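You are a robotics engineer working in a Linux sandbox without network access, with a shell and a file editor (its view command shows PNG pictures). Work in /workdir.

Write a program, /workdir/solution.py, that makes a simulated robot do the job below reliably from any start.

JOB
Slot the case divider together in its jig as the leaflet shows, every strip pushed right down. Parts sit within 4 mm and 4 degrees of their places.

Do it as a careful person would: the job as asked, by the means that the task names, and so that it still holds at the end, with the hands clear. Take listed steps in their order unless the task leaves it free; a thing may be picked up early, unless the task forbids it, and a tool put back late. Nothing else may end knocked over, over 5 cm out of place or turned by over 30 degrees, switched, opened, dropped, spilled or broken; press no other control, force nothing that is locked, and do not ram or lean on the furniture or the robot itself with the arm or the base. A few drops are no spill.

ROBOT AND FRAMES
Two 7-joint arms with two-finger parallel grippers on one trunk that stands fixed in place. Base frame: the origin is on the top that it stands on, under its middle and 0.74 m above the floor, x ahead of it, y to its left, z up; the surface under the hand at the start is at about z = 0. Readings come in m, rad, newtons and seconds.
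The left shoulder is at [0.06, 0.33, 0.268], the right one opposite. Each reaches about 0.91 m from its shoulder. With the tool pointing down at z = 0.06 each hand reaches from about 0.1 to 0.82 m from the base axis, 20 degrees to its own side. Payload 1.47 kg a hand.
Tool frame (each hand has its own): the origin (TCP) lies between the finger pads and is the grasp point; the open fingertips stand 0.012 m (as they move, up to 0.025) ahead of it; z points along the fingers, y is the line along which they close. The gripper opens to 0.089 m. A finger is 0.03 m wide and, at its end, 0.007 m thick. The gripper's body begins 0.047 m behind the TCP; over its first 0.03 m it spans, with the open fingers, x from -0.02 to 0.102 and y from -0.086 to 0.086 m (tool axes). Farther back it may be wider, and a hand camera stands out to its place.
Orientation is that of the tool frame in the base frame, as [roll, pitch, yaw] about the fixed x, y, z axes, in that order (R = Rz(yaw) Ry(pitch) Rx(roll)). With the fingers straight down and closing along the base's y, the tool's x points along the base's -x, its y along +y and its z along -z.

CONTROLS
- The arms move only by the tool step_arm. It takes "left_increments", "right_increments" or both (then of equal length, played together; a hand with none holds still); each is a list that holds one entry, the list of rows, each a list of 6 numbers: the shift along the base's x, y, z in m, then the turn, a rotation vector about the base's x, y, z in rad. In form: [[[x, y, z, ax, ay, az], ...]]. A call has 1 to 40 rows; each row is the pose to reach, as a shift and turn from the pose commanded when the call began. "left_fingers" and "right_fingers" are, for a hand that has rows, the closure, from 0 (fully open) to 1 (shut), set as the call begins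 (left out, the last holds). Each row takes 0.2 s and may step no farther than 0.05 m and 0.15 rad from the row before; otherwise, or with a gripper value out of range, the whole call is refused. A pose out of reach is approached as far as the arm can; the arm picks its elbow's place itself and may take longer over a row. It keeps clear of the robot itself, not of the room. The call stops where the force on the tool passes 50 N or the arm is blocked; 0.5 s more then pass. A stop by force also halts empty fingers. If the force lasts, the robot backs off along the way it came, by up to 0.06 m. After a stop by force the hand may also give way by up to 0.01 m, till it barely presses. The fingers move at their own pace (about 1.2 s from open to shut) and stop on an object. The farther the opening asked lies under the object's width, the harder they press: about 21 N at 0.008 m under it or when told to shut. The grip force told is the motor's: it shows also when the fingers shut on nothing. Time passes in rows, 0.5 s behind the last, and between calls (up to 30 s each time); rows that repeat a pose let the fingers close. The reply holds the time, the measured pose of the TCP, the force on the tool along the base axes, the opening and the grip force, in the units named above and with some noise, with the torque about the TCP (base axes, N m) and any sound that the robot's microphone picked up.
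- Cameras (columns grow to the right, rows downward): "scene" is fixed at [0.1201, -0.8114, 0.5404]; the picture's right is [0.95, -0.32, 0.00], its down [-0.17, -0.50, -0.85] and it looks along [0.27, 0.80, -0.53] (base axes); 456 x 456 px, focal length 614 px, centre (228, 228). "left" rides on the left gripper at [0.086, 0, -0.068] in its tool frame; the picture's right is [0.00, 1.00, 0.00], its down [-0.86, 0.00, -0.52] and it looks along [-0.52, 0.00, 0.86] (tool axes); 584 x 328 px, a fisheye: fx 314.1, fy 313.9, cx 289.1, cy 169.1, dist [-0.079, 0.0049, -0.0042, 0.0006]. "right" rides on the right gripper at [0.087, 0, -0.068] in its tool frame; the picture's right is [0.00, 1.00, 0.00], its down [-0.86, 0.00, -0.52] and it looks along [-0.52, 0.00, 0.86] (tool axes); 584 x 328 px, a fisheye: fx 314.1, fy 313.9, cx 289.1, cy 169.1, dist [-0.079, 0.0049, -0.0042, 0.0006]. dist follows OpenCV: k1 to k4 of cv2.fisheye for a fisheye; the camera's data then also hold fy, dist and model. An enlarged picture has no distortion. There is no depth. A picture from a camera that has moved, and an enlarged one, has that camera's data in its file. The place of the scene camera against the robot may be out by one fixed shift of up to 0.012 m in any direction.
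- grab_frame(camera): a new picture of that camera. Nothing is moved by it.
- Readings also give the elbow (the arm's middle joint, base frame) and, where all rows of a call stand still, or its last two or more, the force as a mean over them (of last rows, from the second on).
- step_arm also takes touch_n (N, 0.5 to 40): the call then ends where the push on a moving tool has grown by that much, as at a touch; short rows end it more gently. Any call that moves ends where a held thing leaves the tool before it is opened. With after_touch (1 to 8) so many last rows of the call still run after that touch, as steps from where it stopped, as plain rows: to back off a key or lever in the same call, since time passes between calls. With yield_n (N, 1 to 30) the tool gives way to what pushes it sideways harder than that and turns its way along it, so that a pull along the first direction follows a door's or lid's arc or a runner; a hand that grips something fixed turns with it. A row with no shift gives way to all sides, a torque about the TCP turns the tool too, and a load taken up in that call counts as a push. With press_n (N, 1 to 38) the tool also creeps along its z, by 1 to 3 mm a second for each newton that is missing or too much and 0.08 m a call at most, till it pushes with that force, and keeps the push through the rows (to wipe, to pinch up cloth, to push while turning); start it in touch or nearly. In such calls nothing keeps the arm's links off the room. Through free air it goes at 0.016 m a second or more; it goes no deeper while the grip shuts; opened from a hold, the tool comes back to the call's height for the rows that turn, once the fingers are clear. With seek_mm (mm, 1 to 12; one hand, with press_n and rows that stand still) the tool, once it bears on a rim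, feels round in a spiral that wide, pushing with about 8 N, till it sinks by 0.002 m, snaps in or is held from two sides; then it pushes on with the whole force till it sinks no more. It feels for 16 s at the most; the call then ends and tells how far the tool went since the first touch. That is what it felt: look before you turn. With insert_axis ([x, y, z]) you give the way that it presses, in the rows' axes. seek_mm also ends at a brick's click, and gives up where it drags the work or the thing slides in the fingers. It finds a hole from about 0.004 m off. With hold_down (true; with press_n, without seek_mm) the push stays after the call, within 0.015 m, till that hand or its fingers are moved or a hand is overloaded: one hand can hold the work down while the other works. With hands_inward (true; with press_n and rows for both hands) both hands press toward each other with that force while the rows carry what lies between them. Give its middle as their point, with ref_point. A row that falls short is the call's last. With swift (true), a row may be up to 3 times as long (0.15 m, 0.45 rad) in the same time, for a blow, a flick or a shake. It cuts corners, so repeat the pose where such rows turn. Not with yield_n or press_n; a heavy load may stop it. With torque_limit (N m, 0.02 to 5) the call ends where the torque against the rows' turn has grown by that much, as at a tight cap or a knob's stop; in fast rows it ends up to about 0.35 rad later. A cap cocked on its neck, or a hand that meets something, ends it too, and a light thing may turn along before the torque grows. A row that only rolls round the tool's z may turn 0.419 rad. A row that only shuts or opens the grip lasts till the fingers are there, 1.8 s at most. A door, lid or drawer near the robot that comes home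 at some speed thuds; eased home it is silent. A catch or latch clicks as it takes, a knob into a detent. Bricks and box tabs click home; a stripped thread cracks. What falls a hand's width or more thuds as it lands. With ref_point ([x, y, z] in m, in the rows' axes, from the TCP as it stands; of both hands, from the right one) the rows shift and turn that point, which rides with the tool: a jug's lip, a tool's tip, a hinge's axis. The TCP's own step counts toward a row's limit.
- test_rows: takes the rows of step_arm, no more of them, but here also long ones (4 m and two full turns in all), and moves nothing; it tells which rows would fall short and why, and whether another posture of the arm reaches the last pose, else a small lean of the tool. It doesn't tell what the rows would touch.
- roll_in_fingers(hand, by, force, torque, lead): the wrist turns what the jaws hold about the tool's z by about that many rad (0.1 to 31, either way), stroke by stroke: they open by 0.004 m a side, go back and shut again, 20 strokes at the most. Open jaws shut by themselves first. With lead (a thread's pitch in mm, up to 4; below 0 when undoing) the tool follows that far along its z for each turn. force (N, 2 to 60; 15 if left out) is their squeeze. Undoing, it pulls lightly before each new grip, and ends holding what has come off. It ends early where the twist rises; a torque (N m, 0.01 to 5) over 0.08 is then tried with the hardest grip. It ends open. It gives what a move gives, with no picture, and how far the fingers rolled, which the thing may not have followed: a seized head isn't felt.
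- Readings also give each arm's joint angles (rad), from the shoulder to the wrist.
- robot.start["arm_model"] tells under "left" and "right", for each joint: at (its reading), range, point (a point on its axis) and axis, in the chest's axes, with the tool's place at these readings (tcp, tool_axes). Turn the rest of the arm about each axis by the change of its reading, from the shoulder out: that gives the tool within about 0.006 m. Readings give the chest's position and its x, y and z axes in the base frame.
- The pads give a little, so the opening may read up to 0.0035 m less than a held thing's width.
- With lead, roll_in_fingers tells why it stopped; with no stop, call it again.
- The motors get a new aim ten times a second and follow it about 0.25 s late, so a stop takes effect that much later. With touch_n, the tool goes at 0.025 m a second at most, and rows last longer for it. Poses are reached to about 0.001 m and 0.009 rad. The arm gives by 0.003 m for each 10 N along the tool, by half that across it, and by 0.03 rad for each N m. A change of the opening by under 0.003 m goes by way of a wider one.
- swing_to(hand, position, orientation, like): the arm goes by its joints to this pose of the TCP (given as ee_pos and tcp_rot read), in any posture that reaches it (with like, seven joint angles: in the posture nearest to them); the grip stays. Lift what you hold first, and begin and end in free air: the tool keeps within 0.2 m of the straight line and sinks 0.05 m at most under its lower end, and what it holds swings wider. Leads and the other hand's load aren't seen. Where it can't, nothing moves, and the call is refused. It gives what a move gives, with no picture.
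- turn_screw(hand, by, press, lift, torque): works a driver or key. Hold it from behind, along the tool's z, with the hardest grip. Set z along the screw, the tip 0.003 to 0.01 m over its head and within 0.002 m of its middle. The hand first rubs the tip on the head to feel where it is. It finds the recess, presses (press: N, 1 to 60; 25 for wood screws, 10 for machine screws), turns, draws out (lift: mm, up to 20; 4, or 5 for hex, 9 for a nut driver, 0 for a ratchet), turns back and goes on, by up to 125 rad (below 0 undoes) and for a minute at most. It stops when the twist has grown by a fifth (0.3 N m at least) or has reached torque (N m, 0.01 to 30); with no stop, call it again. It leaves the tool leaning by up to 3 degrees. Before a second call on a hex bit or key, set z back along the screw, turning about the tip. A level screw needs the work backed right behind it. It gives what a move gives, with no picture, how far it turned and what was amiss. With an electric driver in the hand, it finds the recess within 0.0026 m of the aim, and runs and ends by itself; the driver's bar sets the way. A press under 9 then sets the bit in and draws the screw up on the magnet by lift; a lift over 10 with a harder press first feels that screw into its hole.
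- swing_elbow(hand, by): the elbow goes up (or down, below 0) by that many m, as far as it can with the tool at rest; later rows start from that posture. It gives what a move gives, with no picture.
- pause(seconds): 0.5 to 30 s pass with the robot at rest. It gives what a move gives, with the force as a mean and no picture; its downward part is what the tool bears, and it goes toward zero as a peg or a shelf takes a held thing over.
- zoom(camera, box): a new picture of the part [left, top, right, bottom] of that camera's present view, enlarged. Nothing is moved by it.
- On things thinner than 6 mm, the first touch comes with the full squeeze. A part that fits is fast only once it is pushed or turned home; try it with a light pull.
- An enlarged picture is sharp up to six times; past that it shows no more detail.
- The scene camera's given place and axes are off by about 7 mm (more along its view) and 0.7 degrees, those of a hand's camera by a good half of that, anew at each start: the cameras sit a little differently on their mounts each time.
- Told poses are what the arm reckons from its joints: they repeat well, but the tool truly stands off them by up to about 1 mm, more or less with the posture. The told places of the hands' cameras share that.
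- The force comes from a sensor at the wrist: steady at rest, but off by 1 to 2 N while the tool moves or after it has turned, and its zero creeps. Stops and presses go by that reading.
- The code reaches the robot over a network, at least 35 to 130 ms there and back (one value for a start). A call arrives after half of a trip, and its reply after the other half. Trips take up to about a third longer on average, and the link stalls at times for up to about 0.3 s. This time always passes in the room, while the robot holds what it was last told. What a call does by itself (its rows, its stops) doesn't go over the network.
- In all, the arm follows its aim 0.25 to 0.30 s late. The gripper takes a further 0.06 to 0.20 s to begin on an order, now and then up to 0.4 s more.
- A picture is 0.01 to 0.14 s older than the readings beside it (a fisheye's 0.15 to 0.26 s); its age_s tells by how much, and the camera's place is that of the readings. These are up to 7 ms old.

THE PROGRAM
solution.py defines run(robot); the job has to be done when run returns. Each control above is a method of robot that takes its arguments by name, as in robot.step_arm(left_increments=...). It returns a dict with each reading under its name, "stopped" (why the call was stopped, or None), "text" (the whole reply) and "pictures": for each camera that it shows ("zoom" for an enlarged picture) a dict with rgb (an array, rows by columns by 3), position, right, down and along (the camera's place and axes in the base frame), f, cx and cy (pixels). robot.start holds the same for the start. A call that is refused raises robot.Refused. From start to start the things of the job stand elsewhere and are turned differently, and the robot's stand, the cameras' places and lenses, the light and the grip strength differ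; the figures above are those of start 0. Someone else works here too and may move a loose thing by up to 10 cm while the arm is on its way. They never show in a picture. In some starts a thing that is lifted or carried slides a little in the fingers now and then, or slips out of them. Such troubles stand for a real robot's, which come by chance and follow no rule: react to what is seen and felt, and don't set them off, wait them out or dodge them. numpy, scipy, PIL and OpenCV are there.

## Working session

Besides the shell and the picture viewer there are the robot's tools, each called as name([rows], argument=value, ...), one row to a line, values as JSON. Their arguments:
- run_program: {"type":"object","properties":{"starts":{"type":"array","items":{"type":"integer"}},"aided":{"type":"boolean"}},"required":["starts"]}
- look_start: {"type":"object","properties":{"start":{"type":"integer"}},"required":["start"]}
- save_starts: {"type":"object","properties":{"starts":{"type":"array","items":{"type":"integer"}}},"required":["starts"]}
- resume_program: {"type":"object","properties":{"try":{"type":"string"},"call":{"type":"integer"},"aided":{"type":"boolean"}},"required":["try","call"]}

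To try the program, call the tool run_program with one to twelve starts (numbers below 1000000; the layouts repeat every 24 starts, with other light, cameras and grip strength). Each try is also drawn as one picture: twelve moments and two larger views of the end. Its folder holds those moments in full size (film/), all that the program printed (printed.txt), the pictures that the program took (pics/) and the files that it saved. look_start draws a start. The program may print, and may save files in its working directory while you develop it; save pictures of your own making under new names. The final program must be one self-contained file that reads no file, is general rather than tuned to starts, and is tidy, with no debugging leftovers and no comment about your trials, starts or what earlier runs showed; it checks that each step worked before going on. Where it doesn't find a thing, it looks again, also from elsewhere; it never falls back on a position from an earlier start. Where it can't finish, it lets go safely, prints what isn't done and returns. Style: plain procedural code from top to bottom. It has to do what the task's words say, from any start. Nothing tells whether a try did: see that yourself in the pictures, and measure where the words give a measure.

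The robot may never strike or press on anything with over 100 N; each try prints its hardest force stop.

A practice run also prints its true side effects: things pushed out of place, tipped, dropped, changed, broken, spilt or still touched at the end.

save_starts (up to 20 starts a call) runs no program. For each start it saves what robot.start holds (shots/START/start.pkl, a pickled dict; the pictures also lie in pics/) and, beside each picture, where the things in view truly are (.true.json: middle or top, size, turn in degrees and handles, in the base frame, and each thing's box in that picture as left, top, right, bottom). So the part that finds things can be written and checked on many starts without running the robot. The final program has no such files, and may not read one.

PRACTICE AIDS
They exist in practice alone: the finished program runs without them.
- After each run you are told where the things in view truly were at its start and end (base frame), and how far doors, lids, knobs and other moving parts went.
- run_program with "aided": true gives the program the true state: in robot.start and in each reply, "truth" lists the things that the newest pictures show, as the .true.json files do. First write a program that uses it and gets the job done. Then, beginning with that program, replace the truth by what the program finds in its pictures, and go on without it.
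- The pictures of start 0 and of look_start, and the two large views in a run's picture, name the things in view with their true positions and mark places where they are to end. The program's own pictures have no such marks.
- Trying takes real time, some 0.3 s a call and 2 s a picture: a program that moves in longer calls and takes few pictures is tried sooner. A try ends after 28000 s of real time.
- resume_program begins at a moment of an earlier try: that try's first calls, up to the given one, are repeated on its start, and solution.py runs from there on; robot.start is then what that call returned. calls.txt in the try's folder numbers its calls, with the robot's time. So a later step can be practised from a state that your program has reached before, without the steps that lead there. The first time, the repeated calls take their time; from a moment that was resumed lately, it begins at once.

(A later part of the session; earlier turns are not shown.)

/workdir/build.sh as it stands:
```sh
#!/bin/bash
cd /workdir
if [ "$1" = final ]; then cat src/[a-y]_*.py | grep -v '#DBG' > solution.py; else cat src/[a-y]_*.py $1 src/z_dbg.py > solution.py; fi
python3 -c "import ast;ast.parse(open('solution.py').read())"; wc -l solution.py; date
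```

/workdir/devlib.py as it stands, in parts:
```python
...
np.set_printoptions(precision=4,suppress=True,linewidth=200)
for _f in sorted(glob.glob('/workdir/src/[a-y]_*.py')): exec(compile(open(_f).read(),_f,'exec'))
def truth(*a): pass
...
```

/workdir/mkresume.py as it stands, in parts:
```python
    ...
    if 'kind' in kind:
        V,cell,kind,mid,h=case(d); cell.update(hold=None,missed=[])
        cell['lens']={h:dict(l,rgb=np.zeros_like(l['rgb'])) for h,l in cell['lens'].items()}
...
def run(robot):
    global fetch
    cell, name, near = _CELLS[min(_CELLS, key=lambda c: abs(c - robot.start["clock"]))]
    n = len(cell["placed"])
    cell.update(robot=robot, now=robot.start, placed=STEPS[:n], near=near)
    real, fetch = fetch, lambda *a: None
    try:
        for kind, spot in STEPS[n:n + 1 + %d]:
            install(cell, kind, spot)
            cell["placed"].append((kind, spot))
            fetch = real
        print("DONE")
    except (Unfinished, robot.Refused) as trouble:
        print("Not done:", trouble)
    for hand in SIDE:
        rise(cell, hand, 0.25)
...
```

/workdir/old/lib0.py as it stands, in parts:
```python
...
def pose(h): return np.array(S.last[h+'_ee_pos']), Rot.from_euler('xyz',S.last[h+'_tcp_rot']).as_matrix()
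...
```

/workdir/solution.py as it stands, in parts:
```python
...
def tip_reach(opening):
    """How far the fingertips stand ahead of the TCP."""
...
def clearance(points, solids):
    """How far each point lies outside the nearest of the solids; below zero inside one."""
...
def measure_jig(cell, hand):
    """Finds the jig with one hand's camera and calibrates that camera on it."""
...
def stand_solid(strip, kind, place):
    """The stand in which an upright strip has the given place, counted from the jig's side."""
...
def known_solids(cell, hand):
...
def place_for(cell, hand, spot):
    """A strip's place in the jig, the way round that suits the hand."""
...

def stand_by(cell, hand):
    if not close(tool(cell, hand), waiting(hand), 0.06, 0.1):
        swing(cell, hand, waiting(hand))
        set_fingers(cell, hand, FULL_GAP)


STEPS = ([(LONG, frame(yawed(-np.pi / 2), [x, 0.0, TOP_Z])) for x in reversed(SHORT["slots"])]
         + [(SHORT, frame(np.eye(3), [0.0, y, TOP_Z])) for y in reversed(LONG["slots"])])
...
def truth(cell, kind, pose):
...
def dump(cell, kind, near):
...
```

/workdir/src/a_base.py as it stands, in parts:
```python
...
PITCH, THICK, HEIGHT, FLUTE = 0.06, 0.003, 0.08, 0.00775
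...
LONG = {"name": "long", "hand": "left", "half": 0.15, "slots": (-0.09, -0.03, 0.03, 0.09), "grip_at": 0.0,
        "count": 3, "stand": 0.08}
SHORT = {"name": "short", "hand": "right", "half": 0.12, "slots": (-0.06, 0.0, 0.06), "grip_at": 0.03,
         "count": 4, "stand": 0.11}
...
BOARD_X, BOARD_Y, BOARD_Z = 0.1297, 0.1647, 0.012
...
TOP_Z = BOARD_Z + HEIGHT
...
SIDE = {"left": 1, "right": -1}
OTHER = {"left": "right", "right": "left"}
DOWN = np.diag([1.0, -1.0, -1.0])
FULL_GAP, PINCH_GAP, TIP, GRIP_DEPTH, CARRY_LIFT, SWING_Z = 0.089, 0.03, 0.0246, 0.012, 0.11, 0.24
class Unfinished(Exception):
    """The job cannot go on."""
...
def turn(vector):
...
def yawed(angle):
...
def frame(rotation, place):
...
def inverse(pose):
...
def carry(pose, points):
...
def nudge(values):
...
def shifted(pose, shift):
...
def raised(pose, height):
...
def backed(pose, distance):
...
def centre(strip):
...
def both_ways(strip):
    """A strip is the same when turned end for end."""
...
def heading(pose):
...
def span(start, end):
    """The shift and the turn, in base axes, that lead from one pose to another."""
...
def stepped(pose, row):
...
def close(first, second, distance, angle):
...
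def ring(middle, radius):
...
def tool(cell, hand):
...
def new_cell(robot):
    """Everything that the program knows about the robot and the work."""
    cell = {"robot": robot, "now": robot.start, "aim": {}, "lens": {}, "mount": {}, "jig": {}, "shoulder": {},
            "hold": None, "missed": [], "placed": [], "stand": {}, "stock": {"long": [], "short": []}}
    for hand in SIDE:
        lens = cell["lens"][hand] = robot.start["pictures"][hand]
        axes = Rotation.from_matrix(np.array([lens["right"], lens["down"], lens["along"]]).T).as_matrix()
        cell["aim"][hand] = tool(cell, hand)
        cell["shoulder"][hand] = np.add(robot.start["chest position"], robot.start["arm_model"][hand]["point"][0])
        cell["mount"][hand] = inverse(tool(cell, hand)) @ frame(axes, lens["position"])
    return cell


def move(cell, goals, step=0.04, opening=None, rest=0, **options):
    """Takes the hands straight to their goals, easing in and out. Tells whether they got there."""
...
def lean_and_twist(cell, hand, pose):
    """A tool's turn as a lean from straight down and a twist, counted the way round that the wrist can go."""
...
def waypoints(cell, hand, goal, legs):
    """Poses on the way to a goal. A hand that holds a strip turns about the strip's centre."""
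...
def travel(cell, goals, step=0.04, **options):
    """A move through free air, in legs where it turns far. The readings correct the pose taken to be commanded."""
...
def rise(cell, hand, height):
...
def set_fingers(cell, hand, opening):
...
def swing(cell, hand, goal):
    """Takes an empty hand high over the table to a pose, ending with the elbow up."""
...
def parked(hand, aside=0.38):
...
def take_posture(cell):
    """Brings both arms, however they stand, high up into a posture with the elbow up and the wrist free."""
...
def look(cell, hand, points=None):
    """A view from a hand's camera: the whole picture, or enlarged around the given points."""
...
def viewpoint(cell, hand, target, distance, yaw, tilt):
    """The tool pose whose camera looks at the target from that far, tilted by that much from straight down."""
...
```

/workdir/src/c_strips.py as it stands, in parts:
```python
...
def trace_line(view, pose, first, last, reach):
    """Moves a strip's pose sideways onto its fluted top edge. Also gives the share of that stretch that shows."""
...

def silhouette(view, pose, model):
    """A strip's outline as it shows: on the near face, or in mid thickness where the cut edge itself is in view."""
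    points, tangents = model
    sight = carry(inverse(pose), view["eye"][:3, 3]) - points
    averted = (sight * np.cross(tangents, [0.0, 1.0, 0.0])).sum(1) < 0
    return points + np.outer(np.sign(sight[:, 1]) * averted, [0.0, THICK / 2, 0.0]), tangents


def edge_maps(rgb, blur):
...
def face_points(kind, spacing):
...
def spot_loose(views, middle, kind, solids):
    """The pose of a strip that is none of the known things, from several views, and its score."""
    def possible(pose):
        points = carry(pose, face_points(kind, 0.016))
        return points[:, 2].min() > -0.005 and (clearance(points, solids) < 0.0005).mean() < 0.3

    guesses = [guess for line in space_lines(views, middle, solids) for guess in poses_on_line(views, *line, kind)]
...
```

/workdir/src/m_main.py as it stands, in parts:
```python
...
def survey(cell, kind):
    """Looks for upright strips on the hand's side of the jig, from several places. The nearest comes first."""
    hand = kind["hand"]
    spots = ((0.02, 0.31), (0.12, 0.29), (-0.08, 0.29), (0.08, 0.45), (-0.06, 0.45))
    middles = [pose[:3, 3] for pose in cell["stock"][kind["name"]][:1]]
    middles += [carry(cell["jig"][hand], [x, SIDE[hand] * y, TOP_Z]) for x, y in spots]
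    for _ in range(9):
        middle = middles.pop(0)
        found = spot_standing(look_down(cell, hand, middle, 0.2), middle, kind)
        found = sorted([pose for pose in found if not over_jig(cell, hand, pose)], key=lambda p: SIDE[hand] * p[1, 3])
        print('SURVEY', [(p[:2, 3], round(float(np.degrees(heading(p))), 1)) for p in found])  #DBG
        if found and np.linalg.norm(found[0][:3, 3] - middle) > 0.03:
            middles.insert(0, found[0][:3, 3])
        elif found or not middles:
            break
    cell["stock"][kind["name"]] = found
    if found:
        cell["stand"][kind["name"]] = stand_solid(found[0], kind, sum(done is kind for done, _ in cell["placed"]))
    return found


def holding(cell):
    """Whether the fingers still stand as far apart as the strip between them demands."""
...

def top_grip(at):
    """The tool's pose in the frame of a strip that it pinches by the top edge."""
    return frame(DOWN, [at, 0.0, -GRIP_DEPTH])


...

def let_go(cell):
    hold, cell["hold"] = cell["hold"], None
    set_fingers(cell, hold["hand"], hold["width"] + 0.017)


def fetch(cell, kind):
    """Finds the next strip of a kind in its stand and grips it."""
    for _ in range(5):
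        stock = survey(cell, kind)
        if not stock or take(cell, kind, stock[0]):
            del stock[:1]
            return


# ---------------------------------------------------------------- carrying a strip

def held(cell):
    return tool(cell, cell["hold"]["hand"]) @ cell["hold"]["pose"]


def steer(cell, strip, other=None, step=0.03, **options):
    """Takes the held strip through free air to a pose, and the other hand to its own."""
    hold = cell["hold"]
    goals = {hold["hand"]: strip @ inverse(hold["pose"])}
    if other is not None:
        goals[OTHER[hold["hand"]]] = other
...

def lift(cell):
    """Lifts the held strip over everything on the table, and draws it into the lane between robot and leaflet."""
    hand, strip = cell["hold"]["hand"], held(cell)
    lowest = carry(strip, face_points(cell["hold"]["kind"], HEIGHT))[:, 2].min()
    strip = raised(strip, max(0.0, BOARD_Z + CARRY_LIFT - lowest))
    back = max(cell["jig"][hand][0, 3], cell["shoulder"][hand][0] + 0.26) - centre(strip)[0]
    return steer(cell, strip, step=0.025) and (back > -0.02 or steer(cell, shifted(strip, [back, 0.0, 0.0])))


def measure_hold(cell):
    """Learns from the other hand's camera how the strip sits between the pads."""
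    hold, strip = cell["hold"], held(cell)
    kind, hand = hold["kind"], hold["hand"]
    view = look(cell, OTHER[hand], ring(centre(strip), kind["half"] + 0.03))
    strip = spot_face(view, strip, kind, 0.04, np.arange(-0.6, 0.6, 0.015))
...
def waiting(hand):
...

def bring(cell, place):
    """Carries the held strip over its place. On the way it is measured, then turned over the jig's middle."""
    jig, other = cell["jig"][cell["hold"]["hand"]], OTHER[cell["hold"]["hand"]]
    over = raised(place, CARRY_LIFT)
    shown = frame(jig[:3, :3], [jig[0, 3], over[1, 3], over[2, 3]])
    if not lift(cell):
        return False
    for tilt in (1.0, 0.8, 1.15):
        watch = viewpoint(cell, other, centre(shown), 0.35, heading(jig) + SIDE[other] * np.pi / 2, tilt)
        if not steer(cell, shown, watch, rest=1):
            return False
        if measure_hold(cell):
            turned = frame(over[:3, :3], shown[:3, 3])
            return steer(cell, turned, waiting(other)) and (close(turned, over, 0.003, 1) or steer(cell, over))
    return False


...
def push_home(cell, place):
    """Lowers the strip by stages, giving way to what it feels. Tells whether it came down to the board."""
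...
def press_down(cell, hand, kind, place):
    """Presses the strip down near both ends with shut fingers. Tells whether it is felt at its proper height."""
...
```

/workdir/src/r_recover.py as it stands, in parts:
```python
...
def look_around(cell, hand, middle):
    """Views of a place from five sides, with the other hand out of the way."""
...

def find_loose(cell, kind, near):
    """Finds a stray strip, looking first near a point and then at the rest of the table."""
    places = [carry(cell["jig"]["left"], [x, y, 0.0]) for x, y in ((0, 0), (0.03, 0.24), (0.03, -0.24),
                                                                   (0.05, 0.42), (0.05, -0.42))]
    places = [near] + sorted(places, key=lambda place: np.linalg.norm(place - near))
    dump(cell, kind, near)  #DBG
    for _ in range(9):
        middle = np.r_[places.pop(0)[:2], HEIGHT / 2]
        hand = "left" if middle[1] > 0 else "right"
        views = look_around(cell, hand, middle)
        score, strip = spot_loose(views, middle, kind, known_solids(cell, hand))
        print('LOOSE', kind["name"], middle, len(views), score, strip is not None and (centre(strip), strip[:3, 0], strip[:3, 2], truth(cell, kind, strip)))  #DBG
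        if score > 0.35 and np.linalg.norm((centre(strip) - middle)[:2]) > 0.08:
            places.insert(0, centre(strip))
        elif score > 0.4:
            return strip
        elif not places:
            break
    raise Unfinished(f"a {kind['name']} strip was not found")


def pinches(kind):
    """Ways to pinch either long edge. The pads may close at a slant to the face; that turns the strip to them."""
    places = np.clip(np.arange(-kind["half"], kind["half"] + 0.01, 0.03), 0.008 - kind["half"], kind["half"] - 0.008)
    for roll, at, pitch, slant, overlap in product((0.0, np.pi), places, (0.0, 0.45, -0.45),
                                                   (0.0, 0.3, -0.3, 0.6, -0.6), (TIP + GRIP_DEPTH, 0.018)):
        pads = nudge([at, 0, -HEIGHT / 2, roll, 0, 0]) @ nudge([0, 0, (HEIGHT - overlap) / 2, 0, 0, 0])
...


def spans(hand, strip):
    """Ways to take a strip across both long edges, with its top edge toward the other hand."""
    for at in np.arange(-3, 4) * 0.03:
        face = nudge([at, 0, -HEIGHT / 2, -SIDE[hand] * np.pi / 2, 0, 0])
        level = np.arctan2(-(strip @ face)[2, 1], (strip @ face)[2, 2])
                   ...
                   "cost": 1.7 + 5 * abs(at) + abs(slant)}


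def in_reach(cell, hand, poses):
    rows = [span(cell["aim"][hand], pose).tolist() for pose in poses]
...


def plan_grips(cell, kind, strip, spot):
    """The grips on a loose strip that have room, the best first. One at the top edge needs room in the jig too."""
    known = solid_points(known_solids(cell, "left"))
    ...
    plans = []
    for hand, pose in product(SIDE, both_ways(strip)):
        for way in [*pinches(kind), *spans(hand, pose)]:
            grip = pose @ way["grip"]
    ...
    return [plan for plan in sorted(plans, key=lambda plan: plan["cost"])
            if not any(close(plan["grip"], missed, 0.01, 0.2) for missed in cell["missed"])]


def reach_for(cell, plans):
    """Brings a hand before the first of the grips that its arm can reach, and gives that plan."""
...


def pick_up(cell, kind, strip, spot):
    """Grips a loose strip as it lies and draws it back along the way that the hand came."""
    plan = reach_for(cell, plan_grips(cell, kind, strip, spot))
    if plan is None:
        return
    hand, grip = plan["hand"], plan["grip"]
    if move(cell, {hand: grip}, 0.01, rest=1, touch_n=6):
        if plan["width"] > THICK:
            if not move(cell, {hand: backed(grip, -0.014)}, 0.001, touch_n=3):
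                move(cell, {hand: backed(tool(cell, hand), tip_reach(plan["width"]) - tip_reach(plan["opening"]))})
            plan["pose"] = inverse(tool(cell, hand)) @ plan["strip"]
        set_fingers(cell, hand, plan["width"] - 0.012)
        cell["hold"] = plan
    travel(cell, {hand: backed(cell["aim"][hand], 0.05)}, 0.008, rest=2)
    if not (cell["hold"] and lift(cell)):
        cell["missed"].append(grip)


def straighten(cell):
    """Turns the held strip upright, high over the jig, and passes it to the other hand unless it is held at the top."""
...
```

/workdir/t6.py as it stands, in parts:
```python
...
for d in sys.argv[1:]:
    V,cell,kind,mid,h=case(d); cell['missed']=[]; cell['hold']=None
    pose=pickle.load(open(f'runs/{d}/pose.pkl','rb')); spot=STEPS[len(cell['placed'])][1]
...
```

```bash
cd /workdir && cat > ed.py <<'E'
def sub(f,a,b):
    f='/workdir/src/'+f; s=open(f).read(); assert s.count(a)==1,(f,a,s.count(a)); open(f,'w').write(s.replace(a,b))
def fn(f,name,new):
    """replace a whole top-level function"""
    import re
    f='/workdir/src/'+f; s=open(f).read(); i=s.index('\ndef '+name+'(')+1
    m=re.search(r'\n\n\n',s[i:]); j=i+m.start() if m else len(s.rstrip('\n'))
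    if new.strip(): s=s[:i]+new.strip('\n')+s[j:]
    else: s=s[:i-3]+s[j:]
    open(f,'w').write(s)
E
python3 - <<'E'
from ed import *
fn('c_strips.py','silhouette','''
def silhouette(view, pose, model):
    """A strip's outline, with each point moved to the face that bounds the strip in this view."""
    points, tangents = model
    sight = carry(inverse(pose), view["eye"][:3, 3]) - points
    outward = np.cross(tangents, [0.0, 1.0, 0.0])
    return points - np.outer(np.sign(sight[:, 1] * (sight * outward).sum(1)), [0.0, THICK / 2, 0.0]), tangents
''')
sub('c_strips.py','''        return points[:, 2].min() > -0.005 and (clearance(points, solids) < 0.0005).mean() < 0.3
''','''        sunk = clearance(points, solids) < 0.0045 * abs(pose[2, 2]) - 0.001
        return points[:, 2].min() > -0.005 and sunk.mean() < 0.4
''')
M='m_main.py'
fn(M,'let_go','''
def let_go(cell):
    hold = cell["hold"]
    cell["last_seen"], cell["hold"] = centre(held(cell)), None
    set_fingers(cell, hold["hand"], hold["width"] + 0.017)


def set_down(cell):
    """Empties the hand. A strip that it still holds is first lowered until it touches."""
    if holding(cell):
        hand = cell["hold"]["hand"]
        move(cell, {hand: raised(cell["aim"][hand], -lowest_point(cell))}, 0.01, touch_n=3)
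    if cell["hold"]:
        let_go(cell)
''')
fn(M,'held','')  if False else None
sub(M,'''def held(cell):
    return tool(cell, cell["hold"]["hand"]) @ cell["hold"]["pose"]


''','')
sub(M,'''def top_grip(at):''','''def held(cell):
    return tool(cell, cell["hold"]["hand"]) @ cell["hold"]["pose"]


def lowest_point(cell):
    return carry(held(cell), face_points(cell["hold"]["kind"], HEIGHT))[:, 2].min()


def top_grip(at):''')
fn(M,'lift','''
def lift(cell):
    """Lifts the held strip over everything on the table, and draws it into the lane between robot and leaflet."""
    strip = raised(held(cell), max(0.0, BOARD_Z + CARRY_LIFT - lowest_point(cell)))
    back = lane(cell) - centre(strip)[0]
    return steer(cell, strip, step=0.025) and (back > -0.02 or steer(cell, shifted(strip, [back, 0.0, 0.0])))


def turn_high(cell, lean):
    """Takes the held strip high between the arms, and there turns it to point ahead with the given lean."""
    middle = np.array([lane(cell), 0.0, 0.23])
    strip = frame(turn([lean, 0.0, 0.0]), middle) @ nudge([0, 0, HEIGHT / 2, 0, 0, 0])
    return steer(cell, shifted(held(cell), middle - centre(held(cell)))) and steer(cell, strip, rest=1)
''')
sub(M,'''def lift(cell):''','''def lane(cell):
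    return max(cell["jig"]["left"][0, 3], cell["shoulder"]["left"][0] + 0.26)


def lift(cell):''')
sub(M,'''def bring(cell, place):''','''def stand_by(cell, hand):
    if not close(tool(cell, hand), waiting(hand), 0.06, 0.1):
        swing(cell, hand, waiting(hand))
        set_fingers(cell, hand, FULL_GAP)


def bring(cell, place):''')
sub(M,'''    if not lift(cell):
        return False
''','''    if not (lift(cell) and (close(held(cell), shown, 1, 0.7) or turn_high(cell, 0.0))):
        return False
    stand_by(cell, other)
''')
sub(M,'''        cell["stand"][kind["name"]] = stand_solid(''','''        cell["last_seen"] = centre(found[0])
        cell["stand"][kind["name"]] = stand_solid(''')
sub('a_base.py','''"hold": None, "missed": [], "placed": [], "stand": {}, "stock": {"long": [], "short": []}}''','''"hold": None, "last_seen": None, "missed": [], "placed": [], "stand": {},
            "stock": {"long": [], "short": []}}''')
open('/workdir/src/'+M,'a').write('''

def slot_in(cell, spot):
    """Puts the held strip in its place and tells whether it is seated. The hand ends empty either way."""
    kind, hand = cell["hold"]["kind"], cell["hold"]["hand"]
    place = place_for(cell, hand, spot)
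    for _ in range(4):
        if holding(cell) and bring(cell, place) and push_home(cell, place):
            let_go(cell)
            return press_down(cell, hand, kind, place)
    set_down(cell)
    return False
''')
R='r_recover.py'
fn(R,'find_loose','''
def find_loose(cell, kind):
    """Finds a stray strip, looking first where one was last and then at the rest of the table."""
    spots = ((0.0, 0.0), (0.03, 0.24), (0.03, -0.24), (0.05, 0.42), (0.05, -0.42))
    places = [carry(cell["jig"]["left"], [x, y, 0.0]) for x, y in spots]
    if cell["last_seen"] is not None:
        places = sorted([cell["last_seen"], *places], key=lambda place: np.linalg.norm(place - cell["last_seen"]))
    dump(cell, kind, places[0])  #DBG
    for _ in range(9):
        middle = np.r_[places.pop(0)[:2], HEIGHT / 2]
        hand = "left" if middle[1] > 0 else "right"
        views = look_around(cell, hand, middle)
        score, strip = spot_loose(views, middle, kind, known_solids(cell, hand))
        print('LOOSE', kind["name"], middle, len(views), round(score, 2), *([] if strip is None else (centre(strip), strip[:3, 0].round(2), strip[:3, 2].round(2), truth(cell, kind, strip))))  #DBG
        if score > 0.35 and np.linalg.norm((centre(strip) - middle)[:2]) > 0.08:
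            places.insert(0, centre(strip))
        elif score > 0.4:
            cell["last_seen"] = centre(strip)
            return strip
        elif not places:
            break
    raise Unfinished(f"a {kind['name']} strip was not found")
''')
sub(R,'def pinches(kind):','def pinches(kind, hand, strip):')
sub(R,'def spans(hand, strip):','def spans(kind, hand, strip):')
sub(R,'''    for at in np.arange(-3, 4) * 0.03:
''','''    for at in np.arange(0.03 - kind["half"], kind["half"] - 0.02, 0.03):
''')
sub(R,'''def in_reach(''','''def presses(kind, hand, strip):
    """Ways to set shut fingertips just over a strip's face."""
    for at, slant in product((0.0, 0.04, -0.04), (0.0, 0.35, -0.35, 0.7, -0.7)):
        grip = nudge([at, 0, -HEIGHT / 2, np.copysign(np.pi / 2, -strip[2, 1]) + slant, 0, 0])
        yield {"grip": grip @ frame(DOWN, [0.0, 0.0, TIP + 0.014]), "opening": 0.0, "at_top": False,
               "cost": 10 * abs(at) + 2 * slant ** 2}


def in_reach(''')
sub(R,'''def plan_grips(cell, kind, strip, spot):
    """The grips on a loose strip that have room, the best first. One at the top edge needs room in the jig too."""''','''def plan_grips(cell, kind, strip, spot, manners=(pinches, spans)):
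    """The grips on a loose strip that have room, the best first. One at the top edge needs room in the jig too."""''')
sub(R,'''    for hand, pose in product(SIDE, both_ways(strip)):
        for way in [*pinches(kind), *spans(hand, pose)]:''','''    for hand, pose, manner in product(SIDE, both_ways(strip), manners):
        for way in manner(kind, hand, pose):''')
fn(R,'reach_for','''
def first_in_reach(cell, plans):
    """Parks the hands and gives the first plan that an arm can reach from there, or None."""
    for hand in SIDE:
        swing(cell, hand, parked(hand, 0.5))
    for plan in plans[:60]:
        hand, before = plan["hand"], backed(plan["grip"], 0.05)
        high = raised(before, max(0.0, SWING_Z - before[2, 3]))
        if in_reach(cell, hand, [*waypoints(cell, hand, high, 3), before, backed(plan["grip"], -0.01)]):
            print('PLAN', len(plans), [p is plan for p in plans].index(True), hand, 'cost %.2f opening %.3f' % (plan["cost"], plan["opening"]), 'local', span(frame(DOWN, [0, 0, 0]), inverse(plan["strip"]) @ plan["grip"]).round(3), 'lean', lean_and_twist(cell, hand, plan["grip"]).round(2))  #DBG
            return dict(plan, high=high, before=before)
    return None


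def go_in(cell, plan):
    """Takes a hand to its planned pose at a loose strip, stopping at any touch. That pose is not tried again."""
    hand = plan["hand"]
    cell["tried"].append(plan["grip"])
    return (travel(cell, {hand: plan["high"]}, opening=plan["opening"])
            and travel(cell, {hand: plan["before"]}, 0.01, touch_n=6)
            and move(cell, {hand: plan["grip"]}, 0.01, rest=1, touch_n=6))


def back_out(cell, hand, distance=0.05):
    travel(cell, {hand: backed(cell["aim"][hand], distance)}, 0.01, rest=2)


def slide_clear(cell, kind, strip, spot):
    """Slides a strip that cannot be gripped as it lies, with the fingertips, to where there is more room."""
    def grips_after(shift):
        return min(len(plan_grips(cell, kind, shifted(strip, shift), spot)), 20) - np.linalg.norm(shift)

    solids = known_solids(cell, "left")
    face = centre(strip) + 0.92 * (carry(strip, face_points(kind, 0.004)) - centre(strip)) + [0.0, 0.0, 0.005]
    shifts = [yawed(heading(strip) + quarter * np.pi / 2) @ [length, 0.0, 0.0]
              for length, quarter in product((0.018, 0.03, 0.06), range(4))]
    shifts = [shift for shift in shifts
              if all(clearance(face + share * shift, solids).min() > 0.0005 for share in (0.35, 0.7, 1.0))]
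    plan = first_in_reach(cell, plan_grips(cell, kind, strip, spot, [presses]))
    if not (plan and shifts):
        raise Unfinished(f"a {kind['name']} strip lies where the fingers cannot get at it")
    hand, shift = plan["hand"], max(shifts, key=grips_after)
    print('SLIDE', shift, len(shifts))  #DBG
    if go_in(cell, plan) and not move(cell, {hand: backed(plan["grip"], -0.025)}, 0.002, touch_n=3):
        move(cell, {hand: shifted(cell["aim"][hand], shift)}, 0.003, press_n=4)
    back_out(cell, hand)
''')
fn(R,'pick_up','''
def pick_up(cell, kind, strip, spot):
    """Grips a loose strip as it lies and draws it back along the way that the hand came."""
    plan = first_in_reach(cell, plan_grips(cell, kind, strip, spot))
    if plan is None:
        slide_clear(cell, kind, strip, spot)
        return
    hand = plan["hand"]
    if go_in(cell, plan):
        if plan["width"] > THICK:
            if not move(cell, {hand: backed(plan["grip"], -0.014)}, 0.001, touch_n=3):
                move(cell, {hand: backed(tool(cell, hand), tip_reach(plan["width"]) - tip_reach(plan["opening"]))})
            plan["pose"] = inverse(tool(cell, hand)) @ plan["strip"]
        set_fingers(cell, hand, plan["width"] - 0.012)
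        cell["hold"] = plan
    back_out(cell, hand)
    if holding(cell):
        cell["tried"].clear()
''')
fn(R,'straighten','''
def hand_over(cell):
    """Passes a strip that is held otherwise to the other hand, which pinches its top edge."""
    hold = cell["hold"]
    kind, giver, taker, giving = hold["kind"], hold["hand"], OTHER[hold["hand"]], inverse(hold["pose"])
    if not (lift(cell) and turn_high(cell, SIDE[giver] * np.arccos(np.clip(-giving[2, 2], -1, 1)) / 2)):
        return
    at = next(at for at in kind["grip_at"] + PITCH * np.array([0, 1, -1]) if abs(at - giving[0, 3]) > 0.055)
    grip = held(cell) @ top_grip(at)
    if (travel(cell, {taker: backed(grip, 0.08)}, opening=PINCH_GAP) and holding(cell)
            and move(cell, {taker: grip}, 0.01, rest=1, touch_n=6)):
        set_fingers(cell, taker, 0.0)
        cell["hold"] = {"hand": taker, "kind": kind, "pose": inverse(top_grip(at)), "width": THICK, "at_top": True}
        if not holding(cell):
            cell["hold"] = hold
    free = OTHER[cell["hold"]["hand"]]
    print('HANDOVER', free == giver)  #DBG
    set_fingers(cell, free, hold["opening"] + 0.01 if free == giver else PINCH_GAP)
    back_out(cell, free, 0.1)
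    swing(cell, free, parked(free))
''')
sub(R,'''for missed in cell["missed"])]''','''for tried in cell["tried"])]''')
sub(R,'''close(plan["grip"], missed,''','''close(plan["grip"], tried,''')
sub('a_base.py','"missed"','"tried"')
E
cat > src/x_run.py <<'E'


# ---------------------------------------------------------------- the job

STEPS = ([(LONG, frame(yawed(-np.pi / 2), [x, 0.0, TOP_Z])) for x in reversed(SHORT["slots"])]
         + [(SHORT, frame(np.eye(3), [0.0, y, TOP_Z])) for y in reversed(LONG["slots"])])


def press_again(cell, kind, spot):
    hand = kind["hand"]
    for each in (OTHER[hand], hand):
        stand_by(cell, each)
    return press_down(cell, hand, kind, place_for(cell, hand, spot))


def install(cell, kind, spot):
    """Puts one strip in its place, picking it up again if it slips away."""
    stand_by(cell, OTHER[kind["hand"]])
    fetch(cell, kind)
    for _ in range(10):
        if not cell["hold"]:
            strip = find_loose(cell, kind)
            if (any(close(pose, cell["jig"]["left"] @ spot, 0.012, 0.1) for pose in both_ways(strip))
                    and press_again(cell, kind, spot)):
                return
            pick_up(cell, kind, strip, spot)
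        for _ in range(3):
            if holding(cell) and not cell["hold"]["at_top"]:
                hand_over(cell)
        if holding(cell) and cell["hold"]["at_top"] and slot_in(cell, spot):
            return
        set_down(cell)
    raise Unfinished(f"a {kind['name']} strip does not go into its place")


def inspect(cell):
    """Looks aslant at the finished divider, and feels again for any strip that does not show in its place."""
    def shows(view, kind, spot):
        seen, share = trace_line(view, jig @ spot, -kind["half"], kind["half"], 0.008)
        print('INSPECT', round(share, 2), span(jig @ spot, seen))  #DBG
        return share > 0.4 and close(seen, jig @ spot, 0.002, 0.02)

    jig = cell["jig"]["right"]
    middle = carry(jig, [0.0, 0.0, TOP_Z])
    stand_by(cell, "left")
    swing(cell, "right", viewpoint(cell, "right", middle, 0.33, heading(jig) + np.pi / 4, 0.6))
    set_fingers(cell, "right", FULL_GAP)
    view = look(cell, "right", ring(middle, 0.17))
    for kind, spot in STEPS:
        if not (shows(view, kind, spot) or press_again(cell, kind, spot)):
            raise Unfinished(f"a {kind['name']} strip has come out of its place")


def run(robot):
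    cell = new_cell(robot)
    try:
        take_posture(cell)
        measure_jig(cell, "right")
        survey(cell, SHORT)
        stand_by(cell, "right")
        measure_jig(cell, "left")
        for kind, spot in STEPS:
            install(cell, kind, spot)
            cell["placed"].append((kind, spot))
        inspect(cell)
        print("Done: all strips are slotted in and pressed down.")
    except (Unfinished, robot.Refused) as trouble:
        print(f"Not done, with {len(cell['placed'])} of {len(STEPS)} strips put in: {trouble}")
        set_down(cell)
    for hand in SIDE:
        rise(cell, hand, SWING_Z)
    travel(cell, {hand: parked(hand) for hand in SIDE})
E
cat > drop.py <<'E'

# practice only: lets go of strips somewhere on their way
_steer, _fetch = steer, fetch
_D = {'n': -1, 'rng': None, 'left': None}
def fetch(cell, kind):
    _D['left'] = None
    _fetch(cell, kind)
    if _D['rng'] is None:
        _D['rng'] = np.random.default_rng(int(cell['lens']['left']['rgb'].astype(np.int64).sum()) + SEED)
        _D['which'] = _D['rng'].choice(WHICH, COUNT, replace=False)
    _D['n'] += 1
    _D['left'] = _D['rng'].uniform(0.12, 0.60 if kind is LONG else 0.44) if _D['n'] in _D['which'] else None
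def steer(cell, strip, other=None, step=0.03, **options):
    if _D['left'] is not None:
        here = held(cell); s = span(here, strip)
        length = np.linalg.norm(s[:3]) + 0.06 * np.linalg.norm(s[3:])
        if length > _D['left']:
            f = _D['left'] / length; _D['left'] = None
            v = _D['rng'].uniform(0.008, 0.028); d = 5 * v / length
            f = max(0.0, f - d * 0.6)
            _steer(cell, stepped(here, s * f), None, step)
            print('INJECT', _D['n'], round(f, 2), round(v, 3))
            hand = cell['hold']['hand']
            row = span(cell['aim'][hand], stepped(here, s * min(1, f + d)) @ inverse(cell['hold']['pose']))
            row *= min(1, 0.7 / (np.linalg.norm(row[3:]) + 1e-9))
            cell['now'] = cell['robot'].step_arm(**{hand + '_increments': [np.outer(np.arange(1, 6) / 5, row).tolist()], hand + '_fingers': 0.8})
            cell['aim'][hand] = tool(cell, hand)
            return False
        _D['left'] -= length
    return _steer(cell, strip, other, step, **options)
E
sed -i 's/cell.update(hold=None,missed=\[\])/cell.update(hold=None,tried=[])/; s/placed=STEPS\[:n\], near=near/placed=STEPS[:n], last_seen=near/' mkresume.py; sed -i "s/cell\['missed'\]/cell['tried']/" t6.py
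python3 mkresume.py 011_start10; ./build.sh r1.py; python3 -m pyflakes solution.py 2>&1 | head
```

```text
011_start10 cell187.pkl 340.3
1365 solution.py
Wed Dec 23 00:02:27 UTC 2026
python3.13: No module named pyflakes
```

resume_program(try="011_start10", call=187, aided=true)

```text
start 10: the program ran to its end; ended at 463 s after 57 calls; force stops 0; side effects: none; picture: runs/016_start10/film.png
truly, at the start (base frame, m): long divider strip middle [0.376, 0.314, 0.052], turned 18.0 degrees; long divider strip middle [0.39, 0.271, 0.052], turned 18.0 degrees; long divider strip middle [0.404, 0.228, 0.052], turned 18.0 degrees; short divider strip middle [0.355, -0.328, 0.052], turned 6.0 degrees; short divider strip middle [0.36, -0.373, 0.052], turned 6.0 degrees; short divider strip middle [0.364, -0.418, 0.052], turned 6.0 degrees; short divider strip middle [0.369, -0.462, 0.052], turned 6.0 degrees; long strip stand middle [0.39, 0.271, 0.018], turned -72.0 degrees; leaflet middle [0.621, -0.168, 0.133], turned -85.0 degrees; short strip stand middle [0.362, -0.395, 0.018], turned -84.0 degrees
truly, at the end (base frame, m): long divider strip middle [0.3, -0.051, 0.052], turned -90.0 degrees; long divider strip middle [0.36, -0.051, 0.052], turned -90.0 degrees; long divider strip middle [0.42, -0.051, 0.052], turned -90.0 degrees; short divider strip middle [0.36, 0.039, 0.052], turned 0.0 degrees; short divider strip middle [0.36, -0.021, 0.052], turned 0.0 degrees; short divider strip middle [0.359, -0.081, 0.052], turned 0.0 degrees; short divider strip middle [0.369, -0.459, 0.052], turned 6.0 degrees; short strip stand middle [0.362, -0.392, 0.018], turned -84.0 degrees; leaflet middle [0.621, -0.168, 0.133], turned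 -85.0 degrees; long strip stand middle [0.39, 0.272, 0.018], turned -72.0 degrees
DONE
```

```bash
cd /workdir && grep -v '  \. ' runs/016_start10/log.txt | cut -c1-200; grep -A19 PLAN runs/016_start10/log.txt | cut -c1-130; (echo; echo 'SEED, WHICH, COUNT = 0, [0,1,2,3,4,5,6], 4'; cat drop.py) > d1.py; ./build.sh d1.py
```

```text
[2] DUMP short [ 0.3647 -0.3689  0.04  ]
[14]    truth [0.371, -0.421, 0.038] 6.0 90 [0.036, 0.039] mine-truth mm [-0.4 -0.3 -0. ]
[14] LOOSE short [ 0.3647 -0.3689  0.04  ] 5 0.6 [ 0.3706 -0.4213  0.038 ] [-0.99 -0.1  -0.  ] [ 0.1  -0.99 -0.02] None
[17] PLAN 12 0 right cost 4.08 opening 0.030 local [ 0.     0.009 -0.084 -2.542  0.     0.   ] lean [-0.94 -0.1  -0.    0.1 ]
[29] HANDOVER True
[40] MEASURE 0.8801369863013698 [ 0.001   0.     -0.0032  0.     -0.0021 -0.    ]
[40]    truth [0.36, -0.08, 0.165] 0.0 0 [0.125, 0.205] mine-truth mm [ 0.7 -0.5  0.4]
[46] HOME 0 0.0004181602465424261 [0. 0.]
[56] PRESS [0.0001 0.    ]
[56] DONE
[17] PLAN 12 0 right cost 4.08 opening 0.030 local [ 0.     0.009 -0.084 -2.542  0.     0.   ] lean [-0.94 -0.1  -0.    0.1 ]
[18]   . step r 373.8 [0.3615, -0.336, 0.24] F [0.0, -0.3, -1.0] T [-0.04, -0.02, 0.03] gap 0.0304
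[19]   . step r 380.9 [0.3618, -0.3375, 0.0765] F [0.2, 0.3, 0.1] T [-0.01, 0.02, -0.03] gap 0.0304
[20]   . step r 383.8 [0.3657, -0.3776, 0.0475] F [0.0, 0.0, -0.1] T [-0.01, 0.0, 0.0] gap 0.0304
[21]   . step r 385.2 [0.3657, -0.3774, 0.049] F [-0.8, 0.6, 4.1] T [-0.32, -0.02, -0.04] gap 0.0129
[22]   . step r 387.2 [0.3617, -0.3396, 0.0776] F [0.5, -2.8, 2.4] T [-0.32, -0.03, 0.0] gap 0.0043
[23]   . step r 389.0 [0.3614, -0.3373, 0.1712] F [0.1, 0.1, -0.2] T [-0.01, 0.0, -0.02] gap 0.0026
[24]   . step r 392.6 [0.3562, 0.0382, 0.2573] F [0.1, 0.2, -0.1] T [-0.02, 0.01, -0.02] gap 0.0026
[25]   . step r 396.8 [0.3577, -0.015, 0.2744] F [0.1, 0.2, 0.6] T [-0.11, 0.02, -0.04] gap 0.0026
[26]   . step r 401.0 [0.36, -0.047, 0.2304] F [0.5, -0.1, 1.9] T [-0.4, 0.02, 0.01] gap 0.0026
[27]   . step l 404.8 [0.45, 0.1075, 0.2303] F [-0.8, 1.9, 2.0] T [0.3, -0.01, 0.12] gap 0.0297
[28]   . step l 408.8 [0.4499, 0.0275, 0.2301] F [0.1, -0.2, -0.1] T [-0.01, 0.0, -0.02] gap 0.0297
[29]   . step l 410.2 [0.4498, 0.0275, 0.2304] F [-0.2, 0.1, 1.0] T [-0.02, 0.06, 0.01] gap 0.0033
[29] HANDOVER True
[30]   . step r 411.6 [0.3599, -0.0469, 0.2302] F [0.3, -0.1, 2.0] T [-0.4, 0.02, -0.03] gap 0.0399
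[31]   . step r 414.6 [0.3601, -0.1465, 0.2301] F [0.3, 0.3, 2.1] T [-0.42, 0.02, -0.02] gap 0.0399
[32]   . step r 415.4 [0.3595, -0.1463, 0.2398] F [0.3, 0.0, 2.1] T [-0.41, 0.01, -0.02] gap 0.0399
[33]   . swin r 419.7 [0.34, -0.38, 0.36] F [-0.1, 0.2, 0.9] T [-0.06, -0.01, -0.03] gap 0.0399
[34]   . step l 420.5 [0.4498, 0.0271, 0.2301] F [-0.2, 0.1, -0.1] T [-0.01, -0.02, 0.04] gap 0.0026
[35]   . step l 421.3 [0.4498, 0.0271, 0.23] F [-0.2, -0.1, 0.1] T [0.01, -0.02, 0.03] gap 0.0026
1377 solution.py
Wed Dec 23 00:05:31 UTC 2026
```

run_program(starts=[0,1,2,4,5,6,7,12], aided=true)

```text
start 0: the program ran to its end; ended at 757 s after 393 calls; force stops 0; side effects: none; picture: runs/017_start0/film.png
truly, at the start (base frame, m): long divider strip middle [0.422, 0.282, 0.052], turned 8.0 degrees; long divider strip middle [0.428, 0.238, 0.052], turned 8.0 degrees; long divider strip middle [0.434, 0.193, 0.052], turned 8.0 degrees; short divider strip middle [0.355, -0.266, 0.052], turned 2.0 degrees; short divider strip middle [0.357, -0.311, 0.052], turned 2.0 degrees; short divider strip middle [0.358, -0.356, 0.052], turned 2.0 degrees; short divider strip middle [0.36, -0.401, 0.052], turned 2.0 degrees; long strip stand middle [0.428, 0.238, 0.018], turned -82.0 degrees; leaflet middle [0.66, -0.066, 0.133], turned -93.0 degrees; short strip stand middle [0.357, -0.333, 0.018], turned -88.0 degrees
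truly, at the end (base frame, m): long divider strip middle [0.3, -0.051, 0.052], turned -90.0 degrees; long divider strip middle [0.36, -0.051, 0.052], turned 90.0 degrees; long divider strip middle [0.42, -0.051, 0.052], turned -90.0 degrees; short divider strip middle [0.36, 0.04, 0.052], turned 0.0 degrees; short divider strip middle [0.36, -0.021, 0.052], turned 0.0 degrees; short divider strip middle [0.36, -0.081, 0.052], turned 0.0 degrees; short divider strip middle [0.36, -0.14, 0.052], turned 0.0 degrees; short strip stand middle [0.357, -0.331, 0.018], turned -88.0 degrees; long strip stand middle [0.427, 0.239, 0.018], turned -83.0 degrees
Done: all strips are slotted in and pressed down.

start 1: the program ran to its end; ended at 775 s after 385 calls; force stops 0; side effects: none; picture: runs/017_start1/film.png
truly, at the start (base frame, m): long divider strip middle [0.433, 0.306, 0.052], turned -8.0 degrees; long divider strip middle [0.426, 0.262, 0.052], turned -8.0 degrees; long divider strip middle [0.42, 0.217, 0.052], turned -8.0 degrees; short divider strip middle [0.444, -0.315, 0.052], turned 0.0 degrees; short divider strip middle [0.444, -0.36, 0.052], turned 0.0 degrees; short divider strip middle [0.443, -0.405, 0.052], turned 0.0 degrees; short divider strip middle [0.443, -0.45, 0.052], turned 0.0 degrees; short strip stand middle [0.443, -0.383, 0.018], turned -90.0 degrees; long strip stand middle [0.426, 0.262, 0.018], turned -98.0 degrees; leaflet middle [0.701, -0.03, 0.133], turned -86.0 degrees
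truly, at the end (base frame, m): long divider strip middle [0.3, -0.049, 0.052], turned -90.0 degrees; long divider strip middle [0.36, -0.049, 0.052], turned -90.0 degrees; long divider strip middle [0.42, -0.049, 0.052], turned -90.0 degrees; short divider strip middle [0.36, 0.04, 0.052], turned 0.0 degrees; short divider strip middle [0.36, -0.019, 0.052], turned 0.0 degrees; short divider strip middle [0.36, -0.079, 0.052], turned 0.0 degrees; short divider strip middle [0.361, -0.14, 0.052], turned 0.0 degrees; short strip stand middle [0.443, -0.381, 0.018], turned -90.0 degrees; long strip stand middle [0.426, 0.262, 0.018], turned -98.0 degrees
Done: all strips are slotted in and pressed down.

start 2: the program ran to its end; ended at 753 s after 382 calls; force stops 1, the hardest at 50 N; side effects: none; picture: runs/017_start2/film.png
truly, at the start (base frame, m): long divider strip middle [0.331, 0.294, 0.052], turned 0.0 degrees; long divider strip middle [0.33, 0.249, 0.052], turned 0.0 degrees; long divider strip middle [0.33, 0.204, 0.052], turned 0.0 degrees; short divider strip middle [0.422, -0.31, 0.052], turned -4.0 degrees; short divider strip middle [0.419, -0.355, 0.052], turned -4.0 degrees; short divider strip middle [0.417, -0.4, 0.052], turned -4.0 degrees; short divider strip middle [0.414, -0.445, 0.052], turned -4.0 degrees; leaflet middle [0.636, 0.003, 0.133], turned -86.0 degrees; long strip stand middle [0.33, 0.249, 0.018], turned -90.0 degrees; short strip stand middle [0.418, -0.377, 0.018], turned -94.0 degrees
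truly, at the end (base frame, m): long divider strip middle [0.25, -0.05, 0.052], turned -90.0 degrees; long divider strip middle [0.31, -0.05, 0.052], turned -90.0 degrees; long divider strip middle [0.37, -0.05, 0.052], turned -90.0 degrees; short divider strip middle [0.31, 0.04, 0.052], turned 0.0 degrees; short divider strip middle [0.31, -0.02, 0.052], turned 0.0 degrees; short divider strip middle [0.31, -0.08, 0.052], turned 0.0 degrees; short divider strip middle [0.31, -0.14, 0.052], turned 0.0 degrees; short strip stand middle [0.418, -0.377, 0.018], turned -94.0 degrees; long strip stand middle [0.331, 0.252, 0.018], turned -90.0 degrees
Done: all strips are slotted in and pressed down.

start 4: the program ran to its end; ended at 737 s after 372 calls; force stops 0; side effects: none; picture: runs/017_start4/film.png
truly, at the start (base frame, m): long divider strip middle [0.409, 0.289, 0.052], turned 1.0 degrees; long divider strip middle [0.41, 0.244, 0.052], turned 1.0 degrees; long divider strip middle [0.411, 0.199, 0.052], turned 1.0 degrees; short divider strip middle [0.401, -0.274, 0.052], turned 11.0 degrees; short divider strip middle [0.409, -0.318, 0.052], turned 11.0 degrees; short divider strip middle [0.418, -0.362, 0.052], turned 11.0 degrees; short divider strip middle [0.427, -0.406, 0.052], turned 11.0 degrees; short strip stand middle [0.414, -0.34, 0.018], turned -79.0 degrees; long strip stand middle [0.41, 0.244, 0.018], turned -89.0 degrees; leaflet middle [0.679, -0.04, 0.133], turned -88.0 degrees
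truly, at the end (base frame, m): long divider strip middle [0.3, -0.049, 0.052], turned -90.0 degrees; long divider strip middle [0.36, -0.049, 0.052], turned 90.0 degrees; long divider strip middle [0.42, -0.049, 0.052], turned -90.0 degrees; short divider strip middle [0.36, 0.041, 0.052], turned 0.0 degrees; short divider strip middle [0.36, -0.02, 0.052], turned 0.0 degrees; short divider strip middle [0.36, -0.079, 0.052], turned 0.0 degrees; short divider strip middle [0.361, -0.14, 0.052], turned 0.0 degrees; short strip stand middle [0.413, -0.336, 0.018], turned -78.0 degrees; long strip stand middle [0.41, 0.246, 0.018], turned -89.0 degrees
Done: all strips are slotted in and pressed down.

start 5: the program ran to its end; ended at 655 s after 338 calls; force stops 0; side effects: none; picture: runs/017_start5/film.png
truly, at the start (base frame, m): long divider strip middle [0.309, 0.304, 0.052], turned -3.0 degrees; long divider strip middle [0.307, 0.259, 0.052], turned -3.0 degrees; long divider strip middle [0.304, 0.214, 0.052], turned -3.0 degrees; short divider strip middle [0.409, -0.336, 0.052], turned -35.0 degrees; short divider strip middle [0.384, -0.373, 0.052], turned -35.0 degrees; short divider strip middle [0.358, -0.41, 0.052], turned -35.0 degrees; short divider strip middle [0.332, -0.447, 0.052], turned -35.0 degrees; short strip stand middle [0.371, -0.392, 0.018], turned -125.0 degrees; long strip stand middle [0.307, 0.259, 0.018], turned -93.0 degrees; leaflet middle [0.67, -0.055, 0.133], turned -98.0 degrees
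truly, at the end (base frame, m): long divider strip middle [0.3, -0.049, 0.052], turned -90.0 degrees; long divider strip middle [0.36, -0.049, 0.052], turned -90.0 degrees; long divider strip middle [0.42, -0.049, 0.052], turned -90.0 degrees; short divider strip middle [0.36, 0.04, 0.052], turned 0.0 degrees; short divider strip middle [0.36, -0.02, 0.052], turned 0.0 degrees; short divider strip middle [0.36, -0.08, 0.052], turned 0.0 degrees; short divider strip middle [0.361, -0.14, 0.052], turned 0.0 degrees; short strip stand middle [0.371, -0.392, 0.018], turned -125.0 degrees; long strip stand middle [0.307, 0.26, 0.018], turned -93.0 degrees
Done: all strips are slotted in and pressed down.

start 6: the program ran to its end; ended at 933 s after 424 calls; force stops 0; side effects: none; picture: runs/017_start6/film.png
truly, at the start (base frame, m): long divider strip middle [0.422, 0.294, 0.052], turned -19.0 degrees; long divider strip middle [0.407, 0.252, 0.052], turned -19.0 degrees; long divider strip middle [0.392, 0.209, 0.052], turned -19.0 degrees; short divider strip middle [0.281, -0.321, 0.052], turned 11.0 degrees; short divider strip middle [0.29, -0.365, 0.052], turned 11.0 degrees; short divider strip middle [0.298, -0.41, 0.052], turned 11.0 degrees; short divider strip middle [0.307, -0.454, 0.052], turned 11.0 degrees; leaflet middle [0.646, -0.14, 0.133], turned -98.0 degrees; short strip stand middle [0.294, -0.387, 0.018], turned -79.0 degrees; long strip stand middle [0.407, 0.252, 0.018], turned -109.0 degrees
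truly, at the end (base frame, m): long divider strip middle [0.3, -0.05, 0.052], turned -90.0 degrees; long divider strip middle [0.36, -0.051, 0.052], turned -90.0 degrees; long divider strip middle [0.42, -0.05, 0.052], turned -90.0 degrees; short divider strip middle [0.272, -0.267, 0.022], turned 8.0 degrees; short divider strip middle [0.29, -0.365, 0.052], turned 11.0 degrees; short divider strip middle [0.298, -0.409, 0.052], turned 11.0 degrees; short divider strip middle [0.307, -0.454, 0.052], turned 11.0 degrees; short strip stand middle [0.294, -0.387, 0.018], turned -79.0 degrees; long strip stand middle [0.407, 0.252, 0.018], turned -109.0 degrees
Not done, with 3 of 7 strips put in: a short strip does not go into its place

start 7: the program ran to its end; ended at 768 s after 378 calls; force stops 0; side effects: none; picture: runs/017_start7/film.png
truly, at the start (base frame, m): long divider strip middle [0.334, 0.307, 0.052], turned 16.0 degrees; long divider strip middle [0.347, 0.264, 0.052], turned 16.0 degrees; long divider strip middle [0.359, 0.221, 0.052], turned 16.0 degrees; short divider strip middle [0.343, -0.324, 0.052], turned -27.0 degrees; short divider strip middle [0.322, -0.364, 0.052], turned -27.0 degrees; short divider strip middle [0.302, -0.404, 0.052], turned -27.0 degrees; short divider strip middle [0.281, -0.444, 0.052], turned -27.0 degrees; leaflet middle [0.584, -0.105, 0.133], turned -95.0 degrees; short strip stand middle [0.312, -0.384, 0.018], turned -117.0 degrees; long strip stand middle [0.347, 0.264, 0.018], turned -74.0 degrees
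truly, at the end (base frame, m): long divider strip middle [0.2, -0.049, 0.052], turned 90.0 degrees; long divider strip middle [0.26, -0.05, 0.052], turned -90.0 degrees; long divider strip middle [0.32, -0.05, 0.052], turned 90.0 degrees; short divider strip middle [0.26, 0.04, 0.052], turned 0.0 degrees; short divider strip middle [0.26, -0.02, 0.052], turned 0.0 degrees; short divider strip middle [0.26, -0.08, 0.052], turned 0.0 degrees; short divider strip middle [0.26, -0.14, 0.052], turned 0.0 degrees; short strip stand middle [0.312, -0.384, 0.018], turned -117.0 degrees; long strip stand middle [0.346, 0.265, 0.018], turned -74.0 degrees
Done: all strips are slotted in and pressed down.

start 12: the program ran to its end; ended at 1515 s after 768 calls; force stops 0; side effects: none; picture: runs/017_start12/film.png
truly, at the start (base frame, m): long divider strip middle [0.47, 0.295, 0.052], turned -1.0 degrees; long divider strip middle [0.47, 0.25, 0.052], turned -1.0 degrees; long divider strip middle [0.47, 0.205, 0.052], turned -1.0 degrees; short divider strip middle [0.476, -0.319, 0.052], turned -21.0 degrees; short divider strip middle [0.46, -0.361, 0.052], turned -21.0 degrees; short divider strip middle [0.444, -0.403, 0.052], turned -21.0 degrees; short divider strip middle [0.427, -0.445, 0.052], turned -21.0 degrees; long strip stand middle [0.47, 0.25, 0.018], turned -91.0 degrees; short strip stand middle [0.452, -0.382, 0.018], turned -111.0 degrees; leaflet middle [0.707, -0.036, 0.133], turned -92.0 degrees
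truly, at the end (base frame, m): long divider strip middle [0.3, -0.05, 0.055], turned -90.0 degrees; long divider strip middle [0.358, -0.051, 0.073], turned -91.0 degrees; long divider strip middle [0.419, -0.051, 0.054], turned -90.0 degrees; short divider strip middle [0.359, 0.039, 0.063], turned 0.0 degrees; short divider strip middle [0.359, -0.019, 0.086], turned 0.0 degrees; short divider strip middle [0.444, -0.403, 0.052], turned -21.0 degrees; short divider strip middle [0.428, -0.445, 0.052], turned -21.0 degrees; short strip stand middle [0.452, -0.382, 0.018], turned -111.0 degrees; long strip stand middle [0.47, 0.251, 0.018], turned -91.0 degrees
Not done, with 4 of 7 strips put in: a short strip does not go into its place
```

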